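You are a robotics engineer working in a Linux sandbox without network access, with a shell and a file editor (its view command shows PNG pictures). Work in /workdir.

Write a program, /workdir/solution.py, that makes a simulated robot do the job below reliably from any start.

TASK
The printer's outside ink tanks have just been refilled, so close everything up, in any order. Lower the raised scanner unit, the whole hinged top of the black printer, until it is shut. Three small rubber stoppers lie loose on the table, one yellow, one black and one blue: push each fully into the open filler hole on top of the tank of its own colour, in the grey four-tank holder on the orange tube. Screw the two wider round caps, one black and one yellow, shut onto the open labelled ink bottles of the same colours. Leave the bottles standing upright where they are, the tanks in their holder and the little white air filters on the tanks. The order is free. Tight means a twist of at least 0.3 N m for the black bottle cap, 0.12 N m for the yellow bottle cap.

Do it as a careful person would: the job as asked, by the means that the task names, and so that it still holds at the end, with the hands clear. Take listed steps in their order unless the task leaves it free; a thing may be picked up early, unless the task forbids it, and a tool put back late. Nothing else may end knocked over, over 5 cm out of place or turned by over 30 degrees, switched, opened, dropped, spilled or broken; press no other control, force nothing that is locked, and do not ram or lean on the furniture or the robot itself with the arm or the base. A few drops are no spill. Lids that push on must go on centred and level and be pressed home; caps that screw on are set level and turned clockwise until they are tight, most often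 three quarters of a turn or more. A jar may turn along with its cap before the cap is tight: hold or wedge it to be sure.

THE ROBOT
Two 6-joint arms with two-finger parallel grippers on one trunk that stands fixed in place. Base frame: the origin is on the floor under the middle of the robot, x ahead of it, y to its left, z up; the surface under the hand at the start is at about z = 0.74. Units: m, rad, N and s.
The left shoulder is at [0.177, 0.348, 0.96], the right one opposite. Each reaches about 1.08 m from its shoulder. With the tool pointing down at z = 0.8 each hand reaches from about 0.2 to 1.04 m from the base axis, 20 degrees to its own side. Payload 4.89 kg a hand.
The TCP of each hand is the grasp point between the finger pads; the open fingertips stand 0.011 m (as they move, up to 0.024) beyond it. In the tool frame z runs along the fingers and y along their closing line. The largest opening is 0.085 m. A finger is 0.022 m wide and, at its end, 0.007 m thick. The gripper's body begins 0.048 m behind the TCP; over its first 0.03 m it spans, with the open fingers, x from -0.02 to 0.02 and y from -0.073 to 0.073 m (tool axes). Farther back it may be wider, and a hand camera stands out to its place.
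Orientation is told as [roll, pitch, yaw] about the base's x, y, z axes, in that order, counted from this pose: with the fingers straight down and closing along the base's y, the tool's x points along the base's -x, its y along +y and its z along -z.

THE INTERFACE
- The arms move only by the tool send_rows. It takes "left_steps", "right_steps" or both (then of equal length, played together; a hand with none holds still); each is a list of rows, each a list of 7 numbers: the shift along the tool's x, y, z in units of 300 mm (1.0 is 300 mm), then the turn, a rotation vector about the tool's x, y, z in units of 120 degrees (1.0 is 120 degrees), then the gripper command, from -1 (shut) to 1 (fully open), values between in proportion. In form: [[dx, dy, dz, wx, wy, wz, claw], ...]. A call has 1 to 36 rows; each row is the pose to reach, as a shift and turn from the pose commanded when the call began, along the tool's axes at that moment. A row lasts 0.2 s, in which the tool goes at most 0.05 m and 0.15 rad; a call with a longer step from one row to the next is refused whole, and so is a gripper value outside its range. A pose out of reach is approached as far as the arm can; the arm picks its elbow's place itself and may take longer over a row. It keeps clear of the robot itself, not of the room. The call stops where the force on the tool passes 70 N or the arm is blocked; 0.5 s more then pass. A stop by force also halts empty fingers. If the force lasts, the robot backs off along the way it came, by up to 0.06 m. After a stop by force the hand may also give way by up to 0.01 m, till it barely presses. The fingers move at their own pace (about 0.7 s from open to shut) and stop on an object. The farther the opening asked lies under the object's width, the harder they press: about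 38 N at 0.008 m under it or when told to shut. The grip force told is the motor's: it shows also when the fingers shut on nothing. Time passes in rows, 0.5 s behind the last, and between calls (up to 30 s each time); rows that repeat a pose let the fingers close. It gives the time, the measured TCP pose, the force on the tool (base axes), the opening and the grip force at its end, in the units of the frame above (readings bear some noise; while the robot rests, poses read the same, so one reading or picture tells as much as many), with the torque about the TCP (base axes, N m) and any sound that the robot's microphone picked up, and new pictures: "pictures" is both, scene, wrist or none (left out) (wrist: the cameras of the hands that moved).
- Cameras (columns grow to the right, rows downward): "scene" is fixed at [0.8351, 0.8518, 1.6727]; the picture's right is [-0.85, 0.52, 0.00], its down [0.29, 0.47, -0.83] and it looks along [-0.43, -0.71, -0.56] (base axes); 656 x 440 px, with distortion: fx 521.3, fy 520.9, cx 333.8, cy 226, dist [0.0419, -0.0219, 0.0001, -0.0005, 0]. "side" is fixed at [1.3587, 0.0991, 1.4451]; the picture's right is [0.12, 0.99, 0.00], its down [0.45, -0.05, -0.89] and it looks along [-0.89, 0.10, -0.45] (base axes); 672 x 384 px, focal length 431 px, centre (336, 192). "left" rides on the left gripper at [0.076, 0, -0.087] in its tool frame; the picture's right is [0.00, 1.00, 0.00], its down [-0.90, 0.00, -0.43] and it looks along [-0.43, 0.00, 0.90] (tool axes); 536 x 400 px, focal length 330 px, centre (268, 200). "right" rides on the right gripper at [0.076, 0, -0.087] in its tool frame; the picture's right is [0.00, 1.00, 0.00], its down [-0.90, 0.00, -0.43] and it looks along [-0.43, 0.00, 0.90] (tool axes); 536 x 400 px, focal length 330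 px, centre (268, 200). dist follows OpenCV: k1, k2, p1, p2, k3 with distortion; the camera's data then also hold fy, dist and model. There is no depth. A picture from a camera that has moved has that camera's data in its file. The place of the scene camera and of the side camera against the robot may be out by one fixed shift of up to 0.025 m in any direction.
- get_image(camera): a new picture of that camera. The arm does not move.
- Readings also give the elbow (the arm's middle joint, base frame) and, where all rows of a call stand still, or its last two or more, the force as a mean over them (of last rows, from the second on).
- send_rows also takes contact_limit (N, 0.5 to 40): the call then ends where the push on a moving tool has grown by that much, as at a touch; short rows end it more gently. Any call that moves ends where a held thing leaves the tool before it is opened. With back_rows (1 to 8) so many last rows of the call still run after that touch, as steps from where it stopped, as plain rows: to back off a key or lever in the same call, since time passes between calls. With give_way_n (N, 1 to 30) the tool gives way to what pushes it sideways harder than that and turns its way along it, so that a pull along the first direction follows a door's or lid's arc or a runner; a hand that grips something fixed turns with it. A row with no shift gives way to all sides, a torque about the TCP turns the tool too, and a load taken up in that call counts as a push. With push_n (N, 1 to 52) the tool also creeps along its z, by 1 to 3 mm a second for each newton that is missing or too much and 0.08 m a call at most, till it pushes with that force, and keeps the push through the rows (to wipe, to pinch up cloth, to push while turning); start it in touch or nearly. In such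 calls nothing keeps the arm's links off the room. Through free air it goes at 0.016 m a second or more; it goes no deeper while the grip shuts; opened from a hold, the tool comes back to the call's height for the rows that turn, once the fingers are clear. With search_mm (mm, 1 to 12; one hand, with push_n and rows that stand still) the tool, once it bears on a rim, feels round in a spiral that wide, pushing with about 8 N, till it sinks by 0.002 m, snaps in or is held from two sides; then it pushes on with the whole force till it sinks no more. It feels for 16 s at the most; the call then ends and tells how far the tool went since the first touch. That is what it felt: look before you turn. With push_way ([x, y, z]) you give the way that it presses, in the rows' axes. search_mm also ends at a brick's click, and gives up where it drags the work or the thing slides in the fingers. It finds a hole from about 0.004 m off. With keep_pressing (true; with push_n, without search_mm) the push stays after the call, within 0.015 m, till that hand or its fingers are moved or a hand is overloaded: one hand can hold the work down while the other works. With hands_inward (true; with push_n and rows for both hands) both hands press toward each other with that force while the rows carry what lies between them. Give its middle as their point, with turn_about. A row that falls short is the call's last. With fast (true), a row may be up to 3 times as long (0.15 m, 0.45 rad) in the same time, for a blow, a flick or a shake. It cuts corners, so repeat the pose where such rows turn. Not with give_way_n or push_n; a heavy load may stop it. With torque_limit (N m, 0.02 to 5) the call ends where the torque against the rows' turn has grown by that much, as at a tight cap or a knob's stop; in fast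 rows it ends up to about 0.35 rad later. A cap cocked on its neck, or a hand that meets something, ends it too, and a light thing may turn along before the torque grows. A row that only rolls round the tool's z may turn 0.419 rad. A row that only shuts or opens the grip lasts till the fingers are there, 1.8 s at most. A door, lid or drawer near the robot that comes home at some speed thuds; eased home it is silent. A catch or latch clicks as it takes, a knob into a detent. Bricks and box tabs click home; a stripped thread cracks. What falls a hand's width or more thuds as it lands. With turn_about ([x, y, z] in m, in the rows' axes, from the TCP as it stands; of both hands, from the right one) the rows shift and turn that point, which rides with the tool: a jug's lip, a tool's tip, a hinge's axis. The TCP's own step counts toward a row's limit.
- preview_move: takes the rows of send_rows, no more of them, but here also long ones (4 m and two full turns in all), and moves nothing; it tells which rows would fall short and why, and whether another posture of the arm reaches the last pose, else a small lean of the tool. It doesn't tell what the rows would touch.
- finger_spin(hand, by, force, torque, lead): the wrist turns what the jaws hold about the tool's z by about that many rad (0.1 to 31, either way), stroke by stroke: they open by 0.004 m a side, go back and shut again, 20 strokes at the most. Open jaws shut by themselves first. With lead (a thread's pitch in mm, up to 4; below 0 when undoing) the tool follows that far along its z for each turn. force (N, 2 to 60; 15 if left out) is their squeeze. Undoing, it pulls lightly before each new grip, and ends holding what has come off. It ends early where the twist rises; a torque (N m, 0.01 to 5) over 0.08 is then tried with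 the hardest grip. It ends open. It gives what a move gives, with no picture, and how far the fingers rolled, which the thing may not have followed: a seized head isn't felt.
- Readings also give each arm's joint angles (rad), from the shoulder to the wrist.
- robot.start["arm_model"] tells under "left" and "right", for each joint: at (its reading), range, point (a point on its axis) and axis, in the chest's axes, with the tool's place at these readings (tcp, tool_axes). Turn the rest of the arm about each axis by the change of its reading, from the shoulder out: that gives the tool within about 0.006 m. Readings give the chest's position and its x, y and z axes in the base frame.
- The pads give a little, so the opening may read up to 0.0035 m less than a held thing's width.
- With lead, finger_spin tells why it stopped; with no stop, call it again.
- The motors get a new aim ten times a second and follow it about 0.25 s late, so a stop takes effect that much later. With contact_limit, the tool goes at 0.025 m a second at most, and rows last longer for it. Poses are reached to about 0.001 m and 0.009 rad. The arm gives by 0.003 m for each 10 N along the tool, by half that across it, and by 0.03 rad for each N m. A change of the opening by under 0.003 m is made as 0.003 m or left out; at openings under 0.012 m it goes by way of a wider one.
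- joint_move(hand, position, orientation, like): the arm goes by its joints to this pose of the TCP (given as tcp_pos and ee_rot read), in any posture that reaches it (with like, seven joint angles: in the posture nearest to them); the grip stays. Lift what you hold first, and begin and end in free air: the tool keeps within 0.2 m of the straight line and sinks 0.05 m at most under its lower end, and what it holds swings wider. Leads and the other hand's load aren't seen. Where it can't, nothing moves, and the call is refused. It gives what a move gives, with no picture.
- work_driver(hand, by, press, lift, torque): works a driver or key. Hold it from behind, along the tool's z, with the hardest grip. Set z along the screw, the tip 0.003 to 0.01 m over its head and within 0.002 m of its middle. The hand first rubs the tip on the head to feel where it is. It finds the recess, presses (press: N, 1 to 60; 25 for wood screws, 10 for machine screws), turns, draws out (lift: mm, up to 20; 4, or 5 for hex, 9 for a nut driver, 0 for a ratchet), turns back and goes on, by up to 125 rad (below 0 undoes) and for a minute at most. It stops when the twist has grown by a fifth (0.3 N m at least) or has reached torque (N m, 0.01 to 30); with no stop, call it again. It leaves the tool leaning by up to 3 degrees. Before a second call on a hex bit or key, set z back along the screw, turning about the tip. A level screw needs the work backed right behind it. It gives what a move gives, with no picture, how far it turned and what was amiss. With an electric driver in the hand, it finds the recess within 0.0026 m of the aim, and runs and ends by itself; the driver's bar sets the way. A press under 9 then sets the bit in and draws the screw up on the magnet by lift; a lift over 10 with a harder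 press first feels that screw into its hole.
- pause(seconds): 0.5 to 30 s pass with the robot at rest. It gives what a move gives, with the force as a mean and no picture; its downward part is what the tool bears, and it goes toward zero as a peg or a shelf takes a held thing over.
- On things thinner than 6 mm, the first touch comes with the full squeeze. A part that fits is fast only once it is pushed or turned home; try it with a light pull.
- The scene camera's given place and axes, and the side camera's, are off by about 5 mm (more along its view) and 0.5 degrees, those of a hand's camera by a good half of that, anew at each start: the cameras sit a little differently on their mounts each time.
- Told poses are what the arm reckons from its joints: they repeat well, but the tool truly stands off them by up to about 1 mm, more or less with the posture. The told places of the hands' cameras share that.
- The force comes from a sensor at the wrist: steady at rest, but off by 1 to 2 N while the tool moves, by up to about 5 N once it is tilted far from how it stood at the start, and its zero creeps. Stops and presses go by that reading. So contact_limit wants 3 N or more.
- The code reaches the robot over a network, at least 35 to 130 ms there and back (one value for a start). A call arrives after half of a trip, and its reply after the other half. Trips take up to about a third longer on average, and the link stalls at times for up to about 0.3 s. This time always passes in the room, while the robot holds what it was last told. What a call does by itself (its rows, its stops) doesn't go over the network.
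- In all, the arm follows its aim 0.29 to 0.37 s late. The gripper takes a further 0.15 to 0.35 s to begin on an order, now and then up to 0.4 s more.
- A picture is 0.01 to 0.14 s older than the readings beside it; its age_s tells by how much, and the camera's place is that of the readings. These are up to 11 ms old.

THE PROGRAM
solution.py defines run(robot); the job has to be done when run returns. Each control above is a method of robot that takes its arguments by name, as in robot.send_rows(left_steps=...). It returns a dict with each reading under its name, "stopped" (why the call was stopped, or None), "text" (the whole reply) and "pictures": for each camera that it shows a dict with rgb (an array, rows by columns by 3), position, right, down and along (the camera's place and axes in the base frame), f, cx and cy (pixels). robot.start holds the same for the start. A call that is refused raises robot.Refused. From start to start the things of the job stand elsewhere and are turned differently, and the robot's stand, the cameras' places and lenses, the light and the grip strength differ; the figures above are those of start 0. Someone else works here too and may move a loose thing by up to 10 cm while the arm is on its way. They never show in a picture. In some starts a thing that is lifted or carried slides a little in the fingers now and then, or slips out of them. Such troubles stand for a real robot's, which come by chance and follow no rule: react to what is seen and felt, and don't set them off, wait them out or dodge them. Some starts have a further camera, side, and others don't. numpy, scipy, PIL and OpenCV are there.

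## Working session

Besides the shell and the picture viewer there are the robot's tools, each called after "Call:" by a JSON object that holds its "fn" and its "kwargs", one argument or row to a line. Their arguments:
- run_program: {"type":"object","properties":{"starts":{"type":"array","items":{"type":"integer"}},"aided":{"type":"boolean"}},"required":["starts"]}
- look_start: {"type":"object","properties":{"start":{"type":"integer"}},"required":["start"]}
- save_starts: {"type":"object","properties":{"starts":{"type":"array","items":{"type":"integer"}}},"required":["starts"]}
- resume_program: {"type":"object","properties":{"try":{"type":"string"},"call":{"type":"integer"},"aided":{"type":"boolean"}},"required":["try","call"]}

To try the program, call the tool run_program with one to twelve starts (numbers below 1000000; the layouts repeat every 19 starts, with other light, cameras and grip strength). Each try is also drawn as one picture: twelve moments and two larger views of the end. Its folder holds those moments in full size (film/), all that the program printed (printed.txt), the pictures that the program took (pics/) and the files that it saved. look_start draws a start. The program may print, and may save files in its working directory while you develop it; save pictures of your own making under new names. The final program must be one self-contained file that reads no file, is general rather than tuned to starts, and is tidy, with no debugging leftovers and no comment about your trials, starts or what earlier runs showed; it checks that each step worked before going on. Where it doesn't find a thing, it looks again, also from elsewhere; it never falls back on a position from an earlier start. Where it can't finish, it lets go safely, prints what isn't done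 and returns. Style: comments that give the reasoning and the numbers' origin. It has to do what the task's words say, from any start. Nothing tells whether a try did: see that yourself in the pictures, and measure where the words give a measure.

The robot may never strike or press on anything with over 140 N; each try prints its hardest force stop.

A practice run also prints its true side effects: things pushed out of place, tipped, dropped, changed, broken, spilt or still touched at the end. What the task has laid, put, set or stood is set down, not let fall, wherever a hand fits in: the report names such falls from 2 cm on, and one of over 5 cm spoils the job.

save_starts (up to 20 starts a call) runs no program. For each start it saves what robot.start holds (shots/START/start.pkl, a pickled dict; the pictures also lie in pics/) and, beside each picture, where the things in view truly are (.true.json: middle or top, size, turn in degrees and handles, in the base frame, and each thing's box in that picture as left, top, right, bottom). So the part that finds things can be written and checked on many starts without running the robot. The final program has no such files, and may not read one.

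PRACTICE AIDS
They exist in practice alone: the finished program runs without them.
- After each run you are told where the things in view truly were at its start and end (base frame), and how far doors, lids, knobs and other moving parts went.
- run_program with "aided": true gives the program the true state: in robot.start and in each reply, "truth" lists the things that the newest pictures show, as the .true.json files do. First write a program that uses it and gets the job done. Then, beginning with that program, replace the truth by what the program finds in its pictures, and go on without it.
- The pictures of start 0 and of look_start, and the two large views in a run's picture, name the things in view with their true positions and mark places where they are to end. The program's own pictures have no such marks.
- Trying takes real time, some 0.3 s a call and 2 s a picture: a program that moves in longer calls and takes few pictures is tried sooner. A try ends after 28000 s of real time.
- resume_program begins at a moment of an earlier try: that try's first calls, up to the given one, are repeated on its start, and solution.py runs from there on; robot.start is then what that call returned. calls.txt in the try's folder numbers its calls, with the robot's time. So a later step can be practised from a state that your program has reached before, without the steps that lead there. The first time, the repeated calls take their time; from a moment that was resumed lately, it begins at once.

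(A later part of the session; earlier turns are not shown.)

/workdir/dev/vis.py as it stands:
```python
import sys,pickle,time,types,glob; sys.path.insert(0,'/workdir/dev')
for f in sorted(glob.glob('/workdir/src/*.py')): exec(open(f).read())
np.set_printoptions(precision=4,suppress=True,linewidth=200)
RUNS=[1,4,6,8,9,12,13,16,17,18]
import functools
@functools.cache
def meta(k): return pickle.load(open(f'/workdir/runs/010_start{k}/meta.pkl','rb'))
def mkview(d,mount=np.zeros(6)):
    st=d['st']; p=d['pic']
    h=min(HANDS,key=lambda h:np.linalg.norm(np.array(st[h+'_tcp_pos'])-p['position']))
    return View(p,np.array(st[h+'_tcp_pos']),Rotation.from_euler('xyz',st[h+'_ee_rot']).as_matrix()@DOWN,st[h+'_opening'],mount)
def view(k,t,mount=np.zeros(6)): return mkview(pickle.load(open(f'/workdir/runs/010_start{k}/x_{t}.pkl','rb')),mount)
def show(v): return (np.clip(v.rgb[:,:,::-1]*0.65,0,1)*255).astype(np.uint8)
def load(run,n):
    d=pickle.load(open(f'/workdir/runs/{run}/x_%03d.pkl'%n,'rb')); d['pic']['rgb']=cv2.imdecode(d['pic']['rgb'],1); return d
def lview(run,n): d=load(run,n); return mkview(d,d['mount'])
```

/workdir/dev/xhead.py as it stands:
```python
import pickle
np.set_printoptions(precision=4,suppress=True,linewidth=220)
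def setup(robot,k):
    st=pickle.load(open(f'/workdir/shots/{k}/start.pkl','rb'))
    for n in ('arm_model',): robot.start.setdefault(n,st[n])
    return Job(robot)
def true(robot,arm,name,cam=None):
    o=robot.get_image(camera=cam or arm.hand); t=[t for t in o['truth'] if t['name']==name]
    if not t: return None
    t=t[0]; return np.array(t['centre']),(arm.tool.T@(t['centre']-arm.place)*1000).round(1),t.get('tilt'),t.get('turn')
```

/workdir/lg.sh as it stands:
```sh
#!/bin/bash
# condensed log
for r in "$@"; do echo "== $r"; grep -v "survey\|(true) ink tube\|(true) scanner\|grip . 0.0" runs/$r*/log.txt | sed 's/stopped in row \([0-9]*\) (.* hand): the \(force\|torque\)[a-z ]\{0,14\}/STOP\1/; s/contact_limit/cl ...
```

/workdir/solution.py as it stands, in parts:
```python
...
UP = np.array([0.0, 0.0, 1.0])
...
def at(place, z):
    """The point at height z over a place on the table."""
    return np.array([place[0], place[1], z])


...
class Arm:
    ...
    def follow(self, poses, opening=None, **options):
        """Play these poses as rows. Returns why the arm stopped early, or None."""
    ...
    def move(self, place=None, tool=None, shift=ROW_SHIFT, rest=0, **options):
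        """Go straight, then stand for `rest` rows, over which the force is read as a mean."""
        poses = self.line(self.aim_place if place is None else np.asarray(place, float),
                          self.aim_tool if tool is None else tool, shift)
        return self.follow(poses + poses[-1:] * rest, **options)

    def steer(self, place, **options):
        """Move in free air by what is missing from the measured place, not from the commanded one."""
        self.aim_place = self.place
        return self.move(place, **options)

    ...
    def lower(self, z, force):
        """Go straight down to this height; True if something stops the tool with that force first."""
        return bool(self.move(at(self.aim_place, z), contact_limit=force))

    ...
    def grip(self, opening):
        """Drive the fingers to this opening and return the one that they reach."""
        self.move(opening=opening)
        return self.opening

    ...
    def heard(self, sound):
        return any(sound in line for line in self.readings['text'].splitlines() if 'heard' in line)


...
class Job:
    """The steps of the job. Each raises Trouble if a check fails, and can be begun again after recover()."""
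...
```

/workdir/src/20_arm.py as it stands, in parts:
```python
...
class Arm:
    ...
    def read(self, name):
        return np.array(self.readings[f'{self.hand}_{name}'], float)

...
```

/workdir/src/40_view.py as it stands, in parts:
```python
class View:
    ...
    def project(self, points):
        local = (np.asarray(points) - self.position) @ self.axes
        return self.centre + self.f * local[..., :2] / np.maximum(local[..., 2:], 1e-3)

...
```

```bash
cd /workdir && ls runs/023_start21 | head -20; sed -n 68,82p runs/023_start21/calls.txt | cut -c1-400; echo; ./lg.sh 023_start25 | grep -B8 -A6 "TROUBLE" | head -80
```

```text
calls.txt
film
film.png
log.txt
pics
printed.txt
solution.py
x_003.pkl
x_005.pkl
x_008.pkl
x_010.pkl
x_014.pkl
x_016.pkl
x_018.pkl
x_020.pkl
x_022.pkl
x_024.pkl
x_026.pkl
x_028.pkl
x_030.pkl
68 93.4 s get_image
69 94.5 s send_rows
70 95.3 s send_rows
71 96.1 s send_rows
72 97.7 s send_rows
73 98.8 s send_rows
74 100.2 s send_rows
75 101.0 s send_rows
76 106.6 s send_rows
77 108.2 s send_rows
78 109.2 s send_rows
79 110.0 s send_rows
80 113.1 s send_rows
81 113.1 s get_image
82 115.4 s send_rows

 147.4 #99 in hand black stopper [-0.9, 5.1, 27.6] tilt 2
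 147.4 #99 hole 0.74 [0.1, 0.2]
 151.9 #103 l {'cl': 8} [ 0.555 -0.1054 0.8597] yaw -0.79 F [0.2 1.1 1.2] Tz 0.0 op 0.004 STOP1
 155.1 #106 l {'cl': 8} [ 0.5563 -0.1062 0.8582] yaw -0.79 F [-0.3 0.2 0.2] Tz -0.01 op 0.004 STOP1
 158.7 #109 l {'cl': 8} [ 0.5536 -0.1042 0.8518] yaw -0.79 F [0. 0.9 0. ] Tz 0.0 op 0.004 STOP1heard: snap
 159.9 #110 l {'cl': 22} [ 0.5545 -0.1043 0.851 ] yaw -0.79 F [-1.7 0.3 21.2] Tz -0.01 op 0.004 
 168.4 #113 grip l 0 -> 0.004 [ 0.5523 -0.103 0.8614] [ 0.2 1.1 -1.1]
 170.0 #114 l {'cl': 25} [ 0.5529 -0.1047 0.8505] yaw -0.79 F [-2.3 0.8 21.3] Tz 0.01 op 0.004 
 171.2 #115 TROUBLE the black stopper is not in its tank
 171.2 #115 RECOVER
 175.3 #118 (true) black tank stopper [0.556, -0.102, 0.827] tilt 8 [0.817, 0.837]
 175.3 #118 (true) black ink tank [0.551, -0.101, 0.785] tilt 8 [0.743, 0.826]
 185.0 #125 doubt 4 ['black bottle', 'black cap', 'black tank', 'cyan tank', 'magenta tank', 'yellow bottle', 'yellow cap', 'yellow stopper', 'yellow tank']
 202.1 #135 doubt 8 ['black bottle', 'black cap', 'black tank', 'cyan tank', 'magenta tank', 'yellow bottle', 'yellow cap', 'yellow stopper', 'yellow tank']
 221.1 #145 doubt 12 ['black bottle', 'black cap', 'black tank', 'cyan tank', 'magenta tank', 'yellow bottle', 'yellow cap', 'yellow stopper', 'yellow tank']
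--
 555.5 #329 yaw -0.27 Tz 0.15 [-0.2 -0.1 0.5]
 558.0 #331 yaw -0.31 Tz 0.18 [-0.4 0. 0.6]
 560.5 #333 yaw -0.35 Tz 0.20 [ 0.8 -0.3 -0.2]
 574.5 #339 SHUT_SCANNER
 577.2 #341 plate None
 579.5 #343 plate [0.8652 0.1956 1.0875]
 593.5 #346 l {'cl': 12} [0.8169 0.1986 0.9652] yaw 0.01 F [ 1.6 -0.1 2.3] Tz -0.01 op 0.0 STOP30eard: thud
 598.7 #349 PLUG black
 598.7 #349 TROUBLE the black stopper is not to be seen
 598.7 #349 RECOVER
 600.9 #351 (true) yellow bottle cap [0.332, -0.046, 0.859] tilt 0 [0.851, 0.867]
 610.5 #358 (true) black bottle cap [0.555, -0.376, 0.859] tilt 0 [0.851, 0.867]
 610.5 #358 doubt 4 ['black bottle', 'black stopper', 'black tank', 'cyan tank', 'magenta tank', 'yellow bottle', 'yellow tank']
 627.5 #368 doubt 8 ['black bottle', 'black stopper', 'black tank', 'cyan tank', 'magenta tank', 'yellow bottle', 'yellow tank']
 646.3 #378 doubt 12 ['black bottle', 'black stopper', 'black tank', 'cyan tank', 'magenta tank', 'yellow bottle', 'yellow tank']
 646.3 #378 PLUG black
 651.5 #379 TROUBLE the black stopper is not where it was seen
 651.5 #379 RECOVER
 663.9 #388 doubt 4 ['black bottle', 'black tank', 'cyan tank', 'magenta tank', 'yellow bottle', 'yellow tank']
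 680.8 #398 doubt 8 ['black bottle', 'black tank', 'cyan tank', 'magenta tank', 'yellow bottle', 'yellow tank']
 699.6 #408 doubt 12 ['black bottle', 'black tank', 'cyan tank', 'magenta tank', 'yellow bottle', 'yellow tank']
 699.6 #408 PLUG black
 704.9 #409 TROUBLE the black stopper is not to be seen
 704.9 #409 RECOVER
 717.3 #418 doubt 4 ['black bottle', 'black tank', 'cyan tank', 'magenta tank', 'yellow bottle', 'yellow tank']
 734.3 #428 doubt 8 ['black bottle', 'black tank', 'cyan tank', 'magenta tank', 'yellow bottle', 'yellow tank']
 753.1 #438 doubt 12 ['black bottle', 'black tank', 'cyan tank', 'magenta tank', 'yellow bottle', 'yellow tank']
 753.1 #438 PLUG black
 758.4 #439 TROUBLE the black stopper is not to be seen
 758.4 #439 RECOVER
 758.4 #439 end; real 1328 s, cpu 48 s, 107 pictures
```

```bash
cd /workdir && ./lg.sh 023_start23 | head -70; ./lg.sh 023_start24 | head -60
```

```text
== 023_start23
 13.9 #10 PLUG cyan
 39.4 #24 fit 6 miss 0.18 shift [-1.6, -0.8]
 39.4 #24 measured left cyan stopper [0.2806, -0.0501] err [0.6, -0.1] tab -48 mount [1.1, 2.7, -1.9, -2.6, -0.6, -2.0]
 46.5 #30 tanks [[1.3, -0.3], [1.2, 1.0], [0.4, -0.7], [0.4, 0.6]] turn -0.004 [0.61, 0.6, 0.62, 0.53]
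 46.5 #30 PICK left cyan stopper
 49.1 #32 fit 1 miss 0.34 shift [-0.2, 0.1]
 52.2 #34 l {'cl': 7} [ 0.2832 -0.0535 0.7762] yaw 0.74 F [ 0. -0.5 1. ] Tz 0.02 op 0.0158 
 53.8 #35 grip l 0 -> 0.0036 [ 0.2832 -0.0535 0.7764] [-0.1 -0.2 1.3]
 57.4 #38 (true) cyan tank stopper [0.502, -0.052, 0.892] tilt 1 [0.884, 0.901]
 57.4 #38 in hand cyan stopper [-0.2, 5.1, 27.9] tilt 1
 57.4 #38 hole 0.74 [-0.1, 0.5]
 62.4 #42 l {'cl': 8} [ 0.5053 -0.0563 0.853 ] yaw 0.78 F [ 0.4 -0.4 -0.1] Tz 0.0 op 0.004 STOP1heard: snap
 63.9 #43 l {'cl': 22} [ 0.5057 -0.0569 0.8526] yaw 0.78 F [0.3 0.3 2.2] Tz 0.0 op 0.004 STOP1
 68.1 #46 grip l 0 -> 0.0 [ 0.5053 -0.0566 0.8706] [ 0.2 -0.1 -0.4]
 69.8 #47 l {'cl': 25} [ 0.506 -0.0574 0.8565] yaw 0.78 F [ 0.3 -0.2 16.9] Tz 0.0 op 0.0 
 71.0 #48 PLUG black
 73.2 #50 (true) cyan tank stopper [0.502, -0.052, 0.825] tilt 0 [0.816, 0.833]
 81.9 #54 fit 3 miss 0.26 shift [-1.6, -0.7]
 81.9 #54 measured left black stopper [0.3406, -0.1101] err [0.6, -0.1] tab -139 mount [1.3, 2.6, -2.3, -2.6, -0.6, -2.5]
 88.6 #60 tanks [[0.3, -0.6], [0.3, 0.8], [0.0, -1.1], [-0.5, 0.6]] turn -0.007 [0.6, 0.59, 0.52, 0.56]
 88.6 #60 PICK left black stopper
 93.4 #62 fit 1 miss 0.39 shift [-0.1, -0.2]
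 96.5 #64 l {'cl': 7} [ 0.3371 -0.1138 0.7761] yaw -0.85 F [ 0.2 -0.2 -0.1] Tz 0.01 op 0.0155 
 97.9 #65 grip l 0 -> 0.0036 [ 0.3372 -0.1137 0.776 ] [-0.1 0.2 0.2]
 101.1 #68 (true) black tank stopper [0.458, -0.051, 0.892] tilt 2 [0.884, 0.901]
 101.1 #68 in hand black stopper [1.2, 5.0, 27.6] tilt 2
 101.1 #68 hole 0.68 [0.3, -0.3]
 105.9 #72 l {'cl': 8} [ 0.4559 -0.056 0.858 ] yaw -0.79 F [ 0.1 -0.1 -1.3] Tz -0.01 op 0.004 STOP1heard: snap
 107.6 #73 l {'cl': 22} [ 0.4556 -0.0574 0.8532] yaw -0.79 F [ 0.6 -1.4 2.1] Tz -0.02 op 0.004 STOP1
 111.5 #76 grip l 0 -> 0.0 [ 0.4558 -0.0559 0.8707] [ 0. -0.4 -0.6]
 113.2 #77 l {'cl': 25} [ 0.4559 -0.0567 0.8576] yaw -0.79 F [-1.8 -0.3 20.9] Tz 0.02 op 0.0 
 114.4 #78 PLUG yellow
 119.0 #80 (true) black tank stopper [0.458, -0.055, 0.826] tilt 5 [0.817, 0.836]
 127.7 #84 fit 3 miss 0.40 shift [-1.8, -1.0]
 127.7 #84 measured left yellow stopper [0.3206, 0.0199] err [0.6, -0.1] tab 122 mount [1.3, 2.6, -2.5, -2.6, -0.5, -2.3]
 134.8 #90 tanks [[1.4, -4.6], [0.5, 0.5], [0.4, -0.8], [-0.4, 0.9]] turn 0.016 [0.46, 0.59, 0.56, 0.52]
 134.8 #90 PICK left yellow stopper
 142.6 #93 fit 1 miss 0.32 shift [-0.3, -0.1]
 145.7 #95 l {'cl': 7} [0.3183 0.024 0.7752] yaw 0.56 F [0.3 0. 0.5] Tz 0.01 op 0.0158 
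 147.0 #96 grip l 0 -> 0.0036 [0.3183 0.0239 0.7756] [ 0.2 -0.1 1.6]
 150.4 #99 (true) yellow tank stopper [0.459, -0.009, 0.892] tilt 2 [0.883, 0.9]
 150.4 #99 in hand yellow stopper [2.0, -4.9, 26.5] tilt 2
 150.4 #99 hole 0.67 [0.4, -0.5]
 155.4 #103 l {'cl': 8} [ 0.4554 -0.0038 0.8523] yaw 0.80 F [-0.4 0.2 -0.1] Tz 0.0 op 0.004 STOP1heard: snap
 156.8 #104 l {'cl': 22} [ 0.4566 -0.0037 0.852 ] yaw 0.80 F [-0.2 0.9 1.9] Tz 0.0 op 0.004 STOP1
 160.8 #107 grip l 0 -> 0.0 [ 0.4552 -0.004 0.8696] [ 0.2 0. -0.6]
 162.5 #108 l {'cl': 25} [ 0.4557 -0.0043 0.8564] yaw 0.80 F [-2.1 0.9 20.1] Tz 0.0 op 0.0 
 163.8 #109 CAP black
 174.7 #113 (true) yellow tank stopper [0.459, -0.007, 0.825] tilt 0 [0.816, 0.833]
 179.4 #117 fit 3 miss 0.12 shift [-2.0, -0.1]
 179.4 #117 measured right black cap [0.2804, -0.2293] err [0.4, 0.7] tab -9 mount [1.3, -0.9, -0.5, 0.8, 1.4, 0.3]
 186.7 #123 neck 3 0.74 [-4.2, -0.1]
 186.7 #123 bottle right black bottle [0.4498, -0.4161] err [-0.2, -0.1]
 186.7 #123 MOVE_ASIDE black cap right
 186.7 #123 PICK right black cap
 191.2 #125 fit 1 miss 0.47 shift [0.3, -0.2]
 194.3 #127 r {'cl': 7} [ 0.281 -0.2287 0.7684] yaw 0.00 F [-0.3 0.2 1.5] Tz 0.02 op 0.0356 
 195.9 #128 grip r 0 -> 0.0238 [ 0.2809 -0.2287 0.7684] [-0.3 0.1 1.4]
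 197.4 #129 SET_DOWN right
 203.0 #132 r {'cl': 6} [ 0.3307 -0.0097 0.7686] yaw 0.00 F [-0.2 0.2 2. ] Tz 0.01 op 0.0238 STOP1
 208.7 #136 (true) black bottle cap [0.33, -0.01, 0.748] tilt 0 [0.74, 0.756]
 213.5 #140 fit 3 miss 0.10 shift [0.6, 1.0]
 213.5 #140 measured right black cap [0.3306, -0.009] err [0.6, 1.0] tab 12 mount [1.5, -0.9, -1.3, 0.9, 1.5, 0.3]
 221.5 #146 neck 3 0.71 [0.0, 0.1]
 221.5 #146 bottle right black bottle [0.4498, -0.416] err [-0.2, 0.0]
 221.5 #146 PICK right black cap
 226.0 #148 fit 1 miss 0.38 shift [0.4, 0.0]
 229.1 #150 r {'cl': 7} [ 0.3306 -0.0089 0.7666] yaw 0.00 F [-0.2 -0.3 0.5] Tz 0.01 op 0.0363 
 230.4 #151 grip r 0 -> 0.0238 [ 0.3306 -0.0088 0.7666] [-0.2 -0.2 0.5]
== 023_start24
 13.4 #10 PLUG cyan
 37.2 #24 fit 6 miss 0.17 shift [-0.1, -0.6]
 37.2 #24 measured left cyan stopper [0.3799, -0.0] err [-0.1, -0.0] tab -49 mount [-0.5, -0.9, 0.1, 0.9, 0.0, 0.4]
 43.7 #30 tanks [[-0.4, -0.6], [-0.5, 1.0], [-1.3, -0.8], [-1.7, 1.0]] turn 0.002 [0.65, 0.54, 0.66, 0.57]
 43.7 #30 PICK left cyan stopper
 46.3 #32 fit 1 miss 0.33 shift [-0.2, -0.1]
 49.1 #34 l {'cl': 7} [ 0.383 -0.003 0.7757] yaw 0.72 F [-0.1 0.4 -0.3] Tz 0.01 op 0.0157 
 50.5 #35 grip l 0 -> 0.004 [ 0.3829 -0.003 0.7762] [-0.2 0.7 1.7]
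 52.0 #36 l {} [ 0.3826 -0.0027 0.9202] yaw 0.71 F [-0.2 0.3 -0.4] Tz 0.0 op 0.0 stopped in row 4 (left hand): the held thing left th
 52.0 #36 TROUBLE the cyan stopper has slipped
 52.0 #36 RECOVER
 54.5 #38 (true) cyan tank stopper [0.415, -0.103, 0.745] tilt 145 [0.731, 0.76]
 63.6 #45 PLUG black
 81.9 #53 fit 3 miss 0.21 shift [-0.3, -0.3]
 81.9 #53 measured left black stopper [0.4398, -0.0602] err [-0.2, -0.2] tab -141 mount [-0.5, -0.9, 0.0, 0.9, 0.2, 0.2]
 88.4 #59 tanks [[-0.4, -0.6], [-0.8, 1.0], [-1.6, -0.8], [-1.8, 0.9]] turn 0.002 [0.67, 0.54, 0.68, 0.59]
 88.4 #59 PICK left black stopper
 92.7 #61 fit 1 miss 0.34 shift [0.2, 0.0]
 95.4 #63 l {'cl': 7} [ 0.4368 -0.0629 0.7759] yaw -0.89 F [-0.1 0. 0.1] Tz 0.0 op 0.016 
 96.7 #64 grip l 0 -> 0.0036 [ 0.4369 -0.0629 0.776 ] [0. 0. 0.3]
 99.6 #67 (true) black tank stopper [0.558, -0.002, 0.891] tilt 1 [0.882, 0.899]
 99.6 #67 in hand black stopper [0.3, 5.2, 28.6] tilt 1
 99.6 #67 hole 0.68 [0.6, -0.4]
 104.0 #71 l {'cl': 8} [ 0.5549 -0.0057 0.8536] yaw -0.79 F [-0.4 -0.2 0.7] Tz 0.01 op 0.004 STOP1heard: snap
 105.5 #72 l {'cl': 22} [ 0.5553 -0.0063 0.8532] yaw -0.79 F [ 0.7 -0.1 1.2] Tz -0.01 op 0.004 STOP1
 109.1 #75 grip l 0 -> 0.0 [ 0.5553 -0.0055 0.8704] [-0.1 0.3 -0.2]
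 110.7 #76 l {'cl': 25} [ 0.5558 -0.0061 0.8565] yaw -0.79 F [-1.7 0.1 19.3] Tz 0.03 op 0.0 
 111.7 #77 PLUG yellow
 115.8 #79 (true) black tank stopper [0.559, -0.002, 0.825] tilt 0 [0.816, 0.833]
 124.2 #83 fit 3 miss 0.37 shift [-0.1, -0.2]
 124.2 #83 measured left yellow stopper [0.4199, 0.0698] err [-0.1, -0.2] tab 137 mount [-0.5, -0.9, -0.1, 0.9, 0.3, 0.0]
 130.7 #89 tanks [[0.0, -0.5], [-0.3, 0.9], [-0.8, -0.6], [-1.3, 1.1]] turn 0.011 [0.59, 0.56, 0.7, 0.58]
 130.7 #89 PICK left yellow stopper
 138.2 #92 fit 1 miss 0.31 shift [-0.3, 0.4]
 140.9 #94 l {'cl': 7} [0.4168 0.0735 0.7754] yaw 0.82 F [-0.1 -0.1 0.2] Tz 0.01 op 0.016 
 142.2 #95 grip l 0 -> 0.0036 [0.4168 0.0735 0.7756] [-0.2 0.2 0.5]
 145.3 #98 (true) yellow tank stopper [0.558, 0.042, 0.892] tilt 2 [0.883, 0.901]
 145.3 #98 in hand yellow stopper [0.8, -4.4, 27.2] tilt 2
 145.3 #98 hole 0.68 [0.5, 0.2]
 149.8 #102 l {'cl': 8} [0.5548 0.0457 0.8521] yaw 0.80 F [ 0.1 -0.3 -0.7] Tz 0.0 op 0.004 STOP1heard: snap
 151.2 #103 l {'cl': 22} [0.5552 0.0458 0.8515] yaw 0.80 F [-0.5 -0.2 2.3] Tz 0.0 op 0.004 STOP1
 154.8 #106 grip l 0 -> 0.0 [0.5548 0.0457 0.8705] [ 0.1 -0.7 -0.3]
 156.3 #107 l {'cl': 25} [0.555 0.0454 0.8564] yaw 0.80 F [-1.4 0.7 18. ] Tz 0.01 op 0.0 
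 157.4 #108 CAP black
 160.4 #110 (true) yellow tank stopper [0.558, 0.042, 0.825] tilt 0 [0.816, 0.833]
 164.8 #114 fit 3 miss 0.14 shift [-0.5, 0.1]
 164.8 #114 measured left black cap [0.3798, -0.18] err [-0.2, -0.0] tab -2 mount [-0.5, -0.9, -0.5, 0.9, 1.0, 0.2]
 171.0 #120 neck 3 0.70 [0.8, 1.1]
 171.0 #120 bottle left black bottle [0.3888, -0.3049] err [-0.2, 0.1]
 171.0 #120 PICK left black cap
 173.7 #122 fit 1 miss 0.47 shift [0.2, 0.0]
 176.4 #124 l {'cl': 7} [ 0.3791 -0.18 0.7666] yaw -0.00 F [ 0.2 -0.1 0.1] Tz 0.01 op 0.036 
 177.7 #125 grip l 0 -> 0.0236 [ 0.3791 -0.18 0.7667] [-0.2 -0.1 0.6]
 181.4 #128 (true) black bottle cap [0.41, -0.282, 0.901] tilt 0 [0.893, 0.909]
 181.4 #128 in hand black cap [-1.2, -0.3, 18.2] tilt 0
 181.4 #128 neck 1 0.76 [-0.2, 0.3]
 185.6 #132 l {'cl': 5} [ 0.3861 -0.3027 0.8889] yaw 0.85 F [-0.2 -0.3 0.8] Tz 0.02 op 0.0232 STOP1
 188.8 #135 l {'cl': 5} [ 0.3881 -0.3044 0.8795] yaw 0.85 F [-0.2 -0.6 0.3] Tz 0.01 op 0.0232 STOP1
 191.0 #137 TIGHTEN left black
```

```bash
cd /workdir && ls runs/023_start21/film; python - <<'E'
import sys; sys.path.insert(0,'dev')
exec(open('dev/vis.py').read())
ims=[]
for run,ns in (('023_start21',(56,58,60)),('023_start21',(118,120,122)),('023_start23',(86,88,90))):
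    row=[]
    for n in ns:
        v=lview(run,n); d=load(run,n)
        t=[t for t in d['truth'] if t['name']=='black ink tank'][0]
        c=v.project(np.array(t['centre'])+[0,0,0.02]).astype(int)
        im=cv2.copyMakeBorder(show(v),150,150,150,150,0)[c[1]+150-90:c[1]+150+90,c[0]+150-110:c[0]+150+110]
        row.append(cv2.resize(im,None,fx=2.2,fy=2.2,interpolation=cv2.INTER_CUBIC))
    ims.append(np.hstack(row))
    print([ (t['name'],t['centre'],t.get('size'),t.get('tilt'),t.get('turn')) for t in d['truth'] if 'tank' in t['name'] or 'holder' in t['name'] or 'tube' in t['name']])
cv2.imwrite('v/a.png',np.vstack(ims))
E
```

```text
00_0s.png
01_38s.png
02_61s.png
03_99s.png
04_129s.png
05_187s.png
06_234s.png
07_326s.png
08_407s.png
09_568s.png
10_665s.png
11_751s.png
[('cyan tank stopper', [0.602, -0.103, 0.825], [0.018, 0.018, 0.017], 0, None), ('cyan ink tank', [0.602, -0.103, 0.782], [0.041, 0.041, 0.078], 0, None), ('yellow tank stopper', [0.42, -0.03, 0.748], [0.018, 0.018, 0.017], 0, None), ('yellow ink tank', [0.558, -0.058, 0.782], [0.041, 0.041, 0.078], 0, None), ('black tank stopper', [0.44, -0.16, 0.748], [0.018, 0.018, 0.017], 0, None), ('black ink tank', [0.558, -0.102, 0.782], [0.041, 0.041, 0.078], 0, None), ('magenta tank stopper', [0.603, -0.058, 0.825], [0.018, 0.018, 0.017], 0, None), ('magenta ink tank', [0.603, -0.058, 0.782], [0.041, 0.041, 0.078], 0, None), ('ink tube', [0.619, 0.061, 0.819], None, None, None)]
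[('cyan tank stopper', [0.602, -0.103, 0.825], [0.018, 0.018, 0.017], 0, None), ('cyan ink tank', [0.602, -0.103, 0.782], [0.041, 0.041, 0.078], 0, None), ('yellow tank stopper', [0.42, -0.03, 0.748], [0.018, 0.018, 0.017], 0, None), ('yellow ink tank', [0.558, -0.058, 0.782], [0.041, 0.041, 0.078], 0, None), ('black tank stopper', [0.556, -0.103, 0.827], [0.018, 0.018, 0.017], 9, None), ('black ink tank', [0.549, -0.102, 0.785], [0.041, 0.041, 0.078], 9, None), ('magenta tank stopper', [0.603, -0.058, 0.825], [0.018, 0.018, 0.017], 0, None), ('magenta ink tank', [0.603, -0.058, 0.782], [0.041, 0.041, 0.078], 0, None), ('ink tube', [0.619, 0.061, 0.819], None, None, None)]
[('cyan tank stopper', [0.502, -0.052, 0.825], [0.018, 0.018, 0.017], 0, None), ('cyan ink tank', [0.502, -0.052, 0.782], [0.041, 0.041, 0.078], 0, None), ('yellow tank stopper', [0.32, 0.02, 0.748], [0.018, 0.018, 0.017], 0, None), ('yellow ink tank', [0.458, -0.007, 0.782], [0.041, 0.041, 0.078], 0, None), ('black tank stopper', [0.458, -0.055, 0.826], [0.018, 0.018, 0.017], 5, None), ('black ink tank', [0.458, -0.051, 0.784], [0.041, 0.041, 0.078], 5, None), ('magenta tank stopper', [0.503, -0.008, 0.825], [0.018, 0.018, 0.017], 0, None), ('magenta ink tank', [0.503, -0.008, 0.782], [0.041, 0.041, 0.078], 0, None), ('ink tube', [0.551, 0.095, 0.826], None, None, None)]
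```

View /workdir/v/a.png

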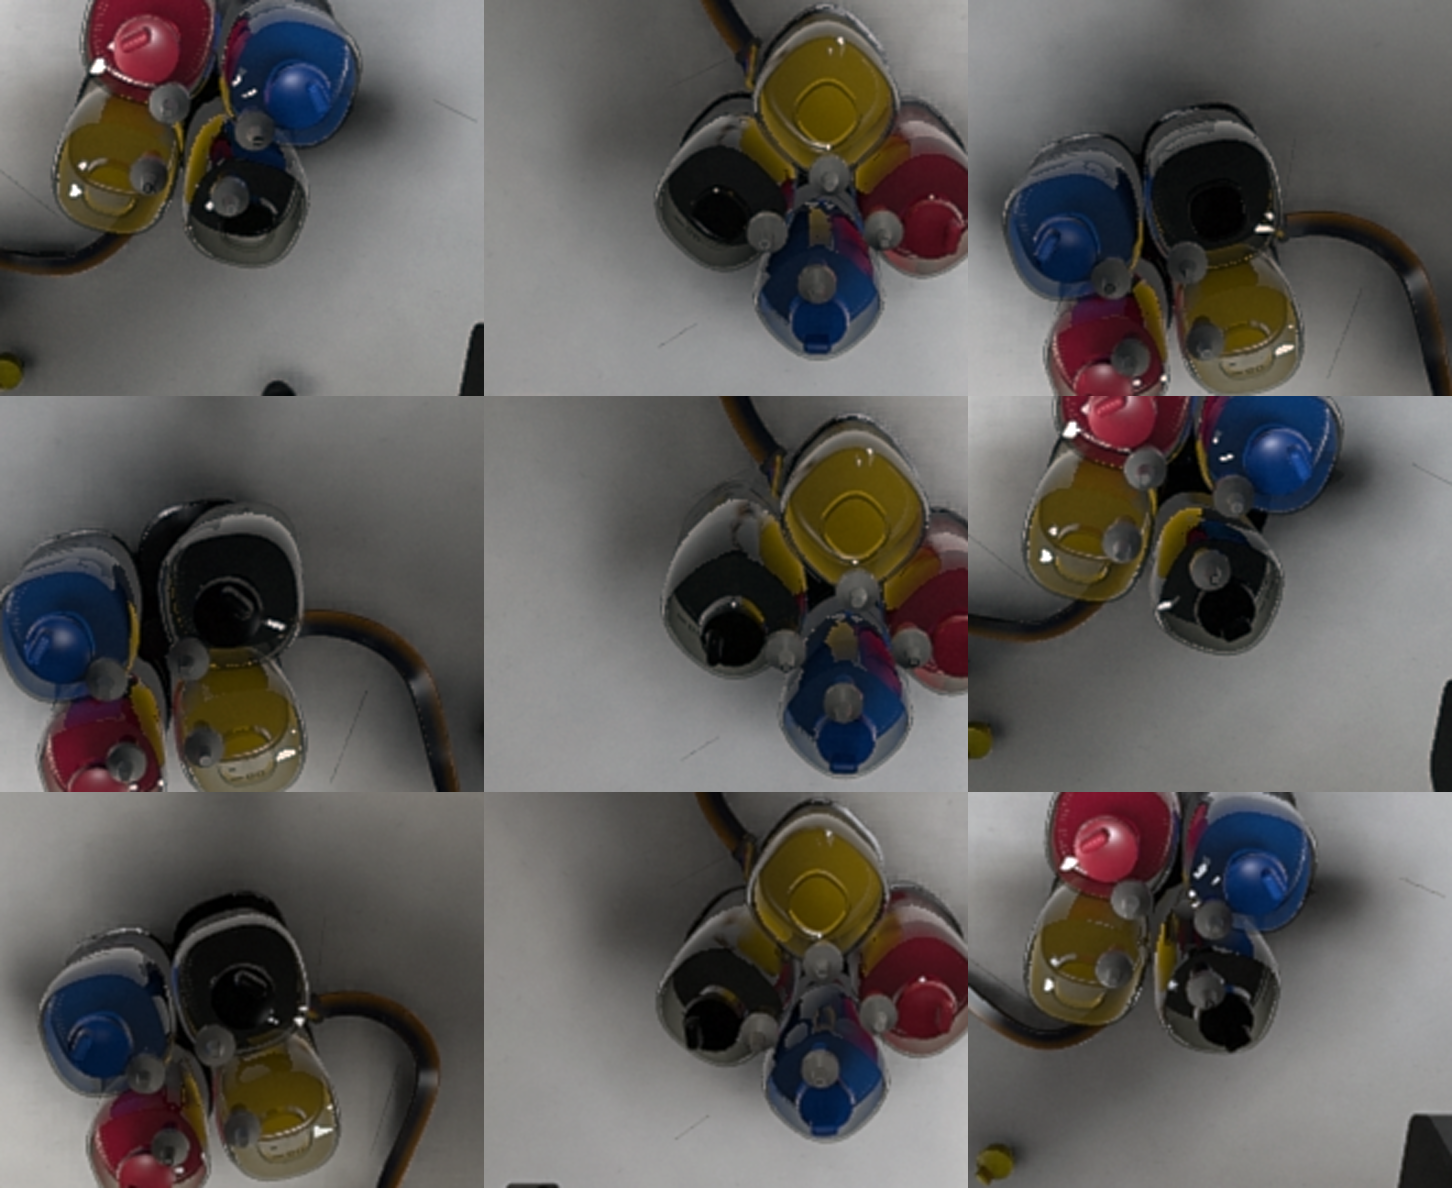

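```bash
cd /workdir && grep -l search_mm dev/*.py src_old/* 2>/dev/null; ls dev; cat > dev/x30.py <<'E'
def run(robot):
    job=Job(robot); arm=job.left
    def rep(tag):
        o=robot.get_image(camera='left')
        t={t['name']:(t['centre'],t.get('tilt')) for t in o['truth'] if t['name'] in('black ink tank','black tank stopper')}
        print(tag,'%.1f'%arm.readings['clock'],arm.place,arm.force,arm.opening,arm.read('finger_force'),t,[l for l in arm.readings['text'].split('\n') if not re.match(r'(left|right|chest|clock)',l)])
    import re
    seat=at(arm.place,0.8522)
    rep('start')
    arm.lower(seat[2]-0.012,22); rep('lower')
    arm.move(arm.aim_place+0.001*UP,opening=0.0078); rep('open')
    arm.steer(seat+0.018*UP); rep('up')
    arm.grip(0); rep('shut')
E
cat src/*.py dev/xhead.py dev/x30.py > solution.py
```

```text
a1.py
a2.py
a3.py
a4.py
a5.py
base.py
c2.py
c3.py
crop.py
e1.py
e2.py
e3.py
e4.py
e5.py
e6.py
e7.py
ev.py
h.py
hook.py
kin.py
lay.py
lg.py
m1.py
m2.py
m3.py
m4.py
m5.py
mock.py
mounts.pkl
p1.py
p2.py
q.py
rect.py
sheet.py
v1.py
v2.py
v3.py
v4.py
v5.py
v6.py
v7.py
v8.py
v9.py
vis.py
why.py
why2.py
why3.py
x1.py
x2.py
x3.py
x4.py
x5.py
xhead.py
```

Call:
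{"fn": "resume_program", "kwargs": {
  "try": "023_start21",
  "call": 72,
  "aided": true
}}

```text
start 21: the program ran to its end; ended at 102 s after 9 calls; force stops 0; side effects: none; picture: runs/024_start21/film.png
truly, at the start (base frame, m): scanner unit middle [1.004, 0.19, 0.987], turned to 31.3 degrees (shut 0.0, open 50.0); cyan tank stopper middle [0.38, -0.1, 0.748], turned -90.0 degrees; cyan ink tank middle [0.603, -0.102, 0.782], turned -90.0 degrees; yellow tank stopper middle [0.42, -0.03, 0.748], turned -90.0 degrees; yellow ink tank middle [0.558, -0.058, 0.782], turned -90.0 degrees; black tank stopper middle [0.44, -0.16, 0.748], turned -90.0 degrees; black ink tank middle [0.558, -0.102, 0.782], turned -90.0 degrees; black ink bottle middle [0.44, -0.451, 0.801], turned 130.0 degrees; yellow ink bottle middle [0.426, 0.031, 0.801], turned -120.0 degrees; spray bottle trigger middle [0.605, 0.537, 0.965], turned to -0.0 degrees (shut 0.0, open 20.0)
truly, at the end (base frame, m): scanner unit middle [1.004, 0.19, 0.987], turned to 31.3 degrees (shut 0.0, open 50.0); cyan tank stopper middle [0.602, -0.103, 0.825], turned -94.0 degrees; cyan ink tank middle [0.602, -0.103, 0.782], turned -90.0 degrees; yellow tank stopper middle [0.42, -0.03, 0.748], turned -90.0 degrees; yellow ink tank middle [0.558, -0.058, 0.782], turned -90.0 degrees; black tank stopper middle [0.558, -0.103, 0.825], turned -86.0 degrees; black ink tank middle [0.558, -0.103, 0.782], turned -90.0 degrees; black ink bottle middle [0.44, -0.451, 0.801], turned 130.0 degrees; yellow ink bottle middle [0.426, 0.031, 0.801], turned -120.0 degrees; air filter middle [0.569, -0.093, 0.83], turned -90.0 degrees; air filter middle [0.591, -0.093, 0.83], turned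 -90.0 degrees; air filter middle [0.569, -0.068, 0.83], turned -90.0 degrees; air filter middle [0.592, -0.068, 0.83], turned -90.0 degrees; magenta tank stopper middle [0.603, -0.058, 0.825], turned -90.0 degrees; magenta ink tank middle [0.603, -0.058, 0.782], turned -90.0 degrees; ink tank holder middle [0.58, -0.08, 0.746], turned -90.0 degrees
truly, parts that move: scanner unit turns from 0 (shut) to 50 (open) degrees: 31.3 at the start, 31.3 to 31.3 on the way, 31.3 at the end; spray bottle trigger turns from 0 (shut) to 20 (open) degrees: -0 at the start, -0 to -0 on the way, -0 at the end
start 97.7 [ 0.5546 -0.1058  0.8518] [0.6 1.1 0.9] 0.0039 41.2 {'black tank stopper': ([0.558, -0.103, 0.825], 0), 'black ink tank': ([0.558, -0.103, 0.782], 0)} ['heard: snap', "stopped in row 1 (left hand): the force on the tool changed by as much as was asked; the commanded pose now lies on the row's line, as far along as the tool got"]
lower 98.8 [ 0.555  -0.1067  0.8504] [-1.1  1.6 19.4] 0.0039 10.8 {'black tank stopper': ([0.558, -0.103, 0.825], 1), 'black ink tank': ([0.558, -0.103, 0.782], 0)} []
open 100.3 [ 0.5554 -0.1058  0.8494] [ 0.8  1.7 16.3] 0.0085 1.1 {'black tank stopper': ([0.558, -0.103, 0.825], 0), 'black ink tank': ([0.558, -0.103, 0.782], 0)} []
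up 101.2 [ 0.554  -0.1059  0.8621] [0.3 0.4 0.3] 0.008 0.0 {'black tank stopper': ([0.558, -0.103, 0.825], 0), 'black ink tank': ([0.558, -0.103, 0.782], 0)} []
shut 102.3 [ 0.5538 -0.1059  0.8624] [0.2 0.1 0.2] 0.0 36.5 {'black tank stopper': ([0.558, -0.103, 0.825], 0), 'black ink tank': ([0.558, -0.103, 0.782], 0)} []
```

```bash
cd /workdir && cat > dev/x30.py <<'E'
def run(robot):
    import re
    job=Job(robot); arm=job.left
    def rep(tag):
        o=robot.get_image(camera='left')
        t={t['name']:(t['centre'],t.get('tilt')) for t in o['truth'] if t['name'] in('black ink tank','black tank stopper')}
        print(tag,'%.1f'%arm.readings['clock'],arm.place,arm.force,arm.opening,arm.read('finger_force'),t,[l for l in arm.readings['text'].split('\n') if not re.match(r'(left|right|chest|clock)',l)])
    rep('start')
    arm.grip(0); rep('shut')
E
cat src/*.py dev/xhead.py dev/x30.py > solution.py
```

```text
(no output)
```

Call:
{"fn": "resume_program", "kwargs": {
  "try": "023_start21",
  "call": 75,
  "aided": true
}}

```text
start 21: the program ran to its end; ended at 107 s after 3 calls; force stops 0; side effects: black tank/cap is still touched; picture: runs/025_start21/film.png
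truly, at the start (base frame, m): scanner unit middle [1.004, 0.19, 0.987], turned to 31.3 degrees (shut 0.0, open 50.0); cyan tank stopper middle [0.38, -0.1, 0.748], turned -90.0 degrees; cyan ink tank middle [0.603, -0.102, 0.782], turned -90.0 degrees; yellow tank stopper middle [0.42, -0.03, 0.748], turned -90.0 degrees; yellow ink tank middle [0.558, -0.058, 0.782], turned -90.0 degrees; black tank stopper middle [0.44, -0.16, 0.748], turned -90.0 degrees; black ink tank middle [0.558, -0.102, 0.782], turned -90.0 degrees; black ink bottle middle [0.44, -0.451, 0.801], turned 130.0 degrees; yellow ink bottle middle [0.426, 0.031, 0.801], turned -120.0 degrees; spray bottle trigger middle [0.605, 0.537, 0.965], turned to -0.0 degrees (shut 0.0, open 20.0)
truly, at the end (base frame, m): scanner unit middle [1.004, 0.19, 0.987], turned to 31.3 degrees (shut 0.0, open 50.0); cyan tank stopper middle [0.602, -0.103, 0.825], turned -94.0 degrees; cyan ink tank middle [0.602, -0.103, 0.782], turned -90.0 degrees; yellow tank stopper middle [0.42, -0.03, 0.748], turned -90.0 degrees; yellow ink tank middle [0.558, -0.058, 0.782], turned -90.0 degrees; black tank stopper middle [0.557, -0.101, 0.836], turned -86.0 degrees; black ink tank middle [0.556, -0.102, 0.793], turned -90.0 degrees; black ink bottle middle [0.44, -0.451, 0.801], turned 130.0 degrees; yellow ink bottle middle [0.426, 0.031, 0.801], turned -120.0 degrees; air filter middle [0.569, -0.092, 0.84], turned -90.0 degrees; air filter middle [0.591, -0.093, 0.83], turned -90.0 degrees; air filter middle [0.569, -0.068, 0.83], turned -90.0 degrees; air filter middle [0.592, -0.068, 0.83], turned -90.0 degrees; magenta tank stopper middle [0.603, -0.058, 0.825], turned -90.0 degrees; magenta ink tank middle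 [0.603, -0.058, 0.782], turned -90.0 degrees; ink tank holder middle [0.58, -0.08, 0.746], turned -90.0 degrees
truly, parts that move: scanner unit turns from 0 (shut) to 50 (open) degrees: 31.3 at the start, 31.3 to 31.3 on the way, 31.3 at the end; spray bottle trigger turns from 0 (shut) to 20 (open) degrees: -0 at the start, -0 to -0 on the way, -0 at the end
start 101.0 [ 0.5544 -0.1044  0.8612] [ 0.   0.3 -0.7] 0.0039 19.8 {'black tank stopper': ([0.557, -0.101, 0.836], 1), 'black ink tank': ([0.556, -0.102, 0.793], 1)} []
shut 106.7 [ 0.5543 -0.1046  0.8615] [ 0.2  0.  -0.6] 0.0039 19.7 {'black tank stopper': ([0.557, -0.101, 0.836], 2), 'black ink tank': ([0.556, -0.102, 0.793], 2)} []
```

```bash
cd /workdir && cat > dev/x30.py <<'E'
def run(robot):
    import re
    job=Job(robot); arm=job.left
    def rep(tag):
        o=robot.get_image(camera='left')
        t={t['name']:(t['centre'],t.get('tilt')) for t in o['truth'] if t['name'] in('black ink tank','black tank stopper')}
        print(tag,'%.1f'%arm.readings['clock'],arm.place,arm.force,arm.opening,arm.read('finger_force'),t,[l for l in arm.readings['text'].split('\n') if not re.match(r'(left|right|chest|clock)',l)])
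    rep('start')
    arm.aim_opening=0.0078
    arm.move(rest=2); rep('rest')
    arm.grip(0.0078); rep('7.8')
    arm.grip(0.009); rep('9')
    arm.grip(0.0125); rep('12.5')
E
cat src/*.py dev/xhead.py dev/x30.py > solution.py
```

```text
(no output)
```

Call:
{"fn": "resume_program", "kwargs": {
  "try": "023_start21",
  "call": 74,
  "aided": true
}}

```text
start 21: the program ran to its end; ended at 106 s after 9 calls; force stops 0; side effects: black tank/cap is still touched; picture: runs/026_start21/film.png
truly, at the start (base frame, m): scanner unit middle [1.004, 0.19, 0.987], turned to 31.3 degrees (shut 0.0, open 50.0); cyan tank stopper middle [0.38, -0.1, 0.748], turned -90.0 degrees; cyan ink tank middle [0.603, -0.102, 0.782], turned -90.0 degrees; yellow tank stopper middle [0.42, -0.03, 0.748], turned -90.0 degrees; yellow ink tank middle [0.558, -0.058, 0.782], turned -90.0 degrees; black tank stopper middle [0.44, -0.16, 0.748], turned -90.0 degrees; black ink tank middle [0.558, -0.102, 0.782], turned -90.0 degrees; black ink bottle middle [0.44, -0.451, 0.801], turned 130.0 degrees; yellow ink bottle middle [0.426, 0.031, 0.801], turned -120.0 degrees; spray bottle trigger middle [0.605, 0.537, 0.965], turned to -0.0 degrees (shut 0.0, open 20.0)
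truly, at the end (base frame, m): scanner unit middle [1.004, 0.19, 0.987], turned to 31.3 degrees (shut 0.0, open 50.0); cyan tank stopper middle [0.602, -0.103, 0.825], turned -94.0 degrees; cyan ink tank middle [0.602, -0.103, 0.782], turned -90.0 degrees; yellow tank stopper middle [0.42, -0.03, 0.748], turned -90.0 degrees; yellow ink tank middle [0.558, -0.059, 0.782], turned -90.0 degrees; black tank stopper middle [0.561, -0.101, 0.826], turned -86.0 degrees; black ink tank middle [0.56, -0.102, 0.783], turned -90.0 degrees; black ink bottle middle [0.44, -0.451, 0.801], turned 130.0 degrees; yellow ink bottle middle [0.426, 0.031, 0.801], turned -120.0 degrees; air filter middle [0.573, -0.091, 0.83], turned -90.0 degrees; air filter middle [0.591, -0.093, 0.83], turned -90.0 degrees; air filter middle [0.569, -0.068, 0.83], turned -90.0 degrees; air filter middle [0.592, -0.068, 0.83], turned -90.0 degrees; magenta tank stopper middle [0.603, -0.058, 0.825], turned -90.0 degrees; magenta ink tank middle [0.603, -0.058, 0.782], turned -90.0 degrees; ink tank holder middle [0.58, -0.081, 0.746], turned -90.0 degrees
truly, parts that move: scanner unit turns from 0 (shut) to 50 (open) degrees: 31.3 at the start, 31.3 to 31.3 on the way, 31.3 at the end; spray bottle trigger turns from 0 (shut) to 20 (open) degrees: -0 at the start, -0 to -0 on the way, -0 at the end
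start 100.2 [ 0.555  -0.1063  0.85  ] [ 0.1  1.3 17.2] 0.0039 19.9 {'black tank stopper': ([0.558, -0.103, 0.825], 0), 'black ink tank': ([0.558, -0.103, 0.782], 0)} []
rest 101.5 [ 0.555  -0.1064  0.85  ] [ 0.   0.6 17.3] 0.0039 19.8 {'black tank stopper': ([0.558, -0.103, 0.825], 0), 'black ink tank': ([0.558, -0.103, 0.782], 0)} []
7.8 102.3 [ 0.555  -0.1065  0.85  ] [ 0.1  0.9 17.3] 0.0039 19.4 {'black tank stopper': ([0.558, -0.103, 0.825], 0), 'black ink tank': ([0.558, -0.103, 0.782], 0)} []
9 103.8 [ 0.5555 -0.1065  0.8495] [ 1.1  1.9 15.8] 0.0085 1.2 {'black tank stopper': ([0.558, -0.104, 0.825], 1), 'black ink tank': ([0.558, -0.104, 0.782], 1)} []
12.5 105.8 [ 0.5553 -0.107   0.8515] [ 0.  -0.2  3.9] 0.0124 0.1 {'black tank stopper': ([0.561, -0.101, 0.826], 3), 'black ink tank': ([0.56, -0.102, 0.783], 3)} []
```

```bash
cd /workdir && grep -c "slipped" runs/0*/log.txt | grep -v ":0"; cat > dev/x30.py <<'E'
def run(robot):
    import re
    job=Job(robot); arm=job.left; arm.aim_opening=0
    def rep(tag,pic=True):
        t=''
        if pic:
            o=robot.get_image(camera='left')
            t={t['name'][6:10]:(t['centre'],t.get('tilt')) for t in o['truth'] if t['name'] in('black ink tank','black tank stopper')}
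        print(tag,'%.1f'%arm.readings['clock'],arm.place,arm.force,arm.opening,arm.read('finger_force'),t,[l for l in arm.readings['text'].split('\n') if not re.match(r'(left|right|chest|clock)',l)])
    rep('start'); tool=arm.tool
    seat=np.array([0.4553,-0.0558,0.8522])
    def push(f,n): arm.follow([(arm.aim_place,arm.aim_tool)]*n,push_n=f)
    arm.steer(seat+0.016*UP)
    for b in ([0.0038,0,0],[0,0.003,0],[0.0022,0,0],[0.0012,0,0],[0,0,0]):
        arm.steer(seat+tool@b+0.011*UP); rep('over',0)
        push(10,7); rep('push %s'%b)
        if arm.place[2]<seat[2]+0.002 or arm.heard('snap'): break
        arm.move(arm.aim_place+0.008*UP); rep('up',0)
    push(14,4); rep('14')
    push(4,4); rep('4')
    arm.grip(0.0098); rep('open')
    arm.move(arm.aim_place+0.02*UP); rep('up')
E
cat src/*.py dev/xhead.py dev/x30.py > solution.py
```

```text
runs/017_start0/log.txt:1
runs/023_start24/log.txt:1
```

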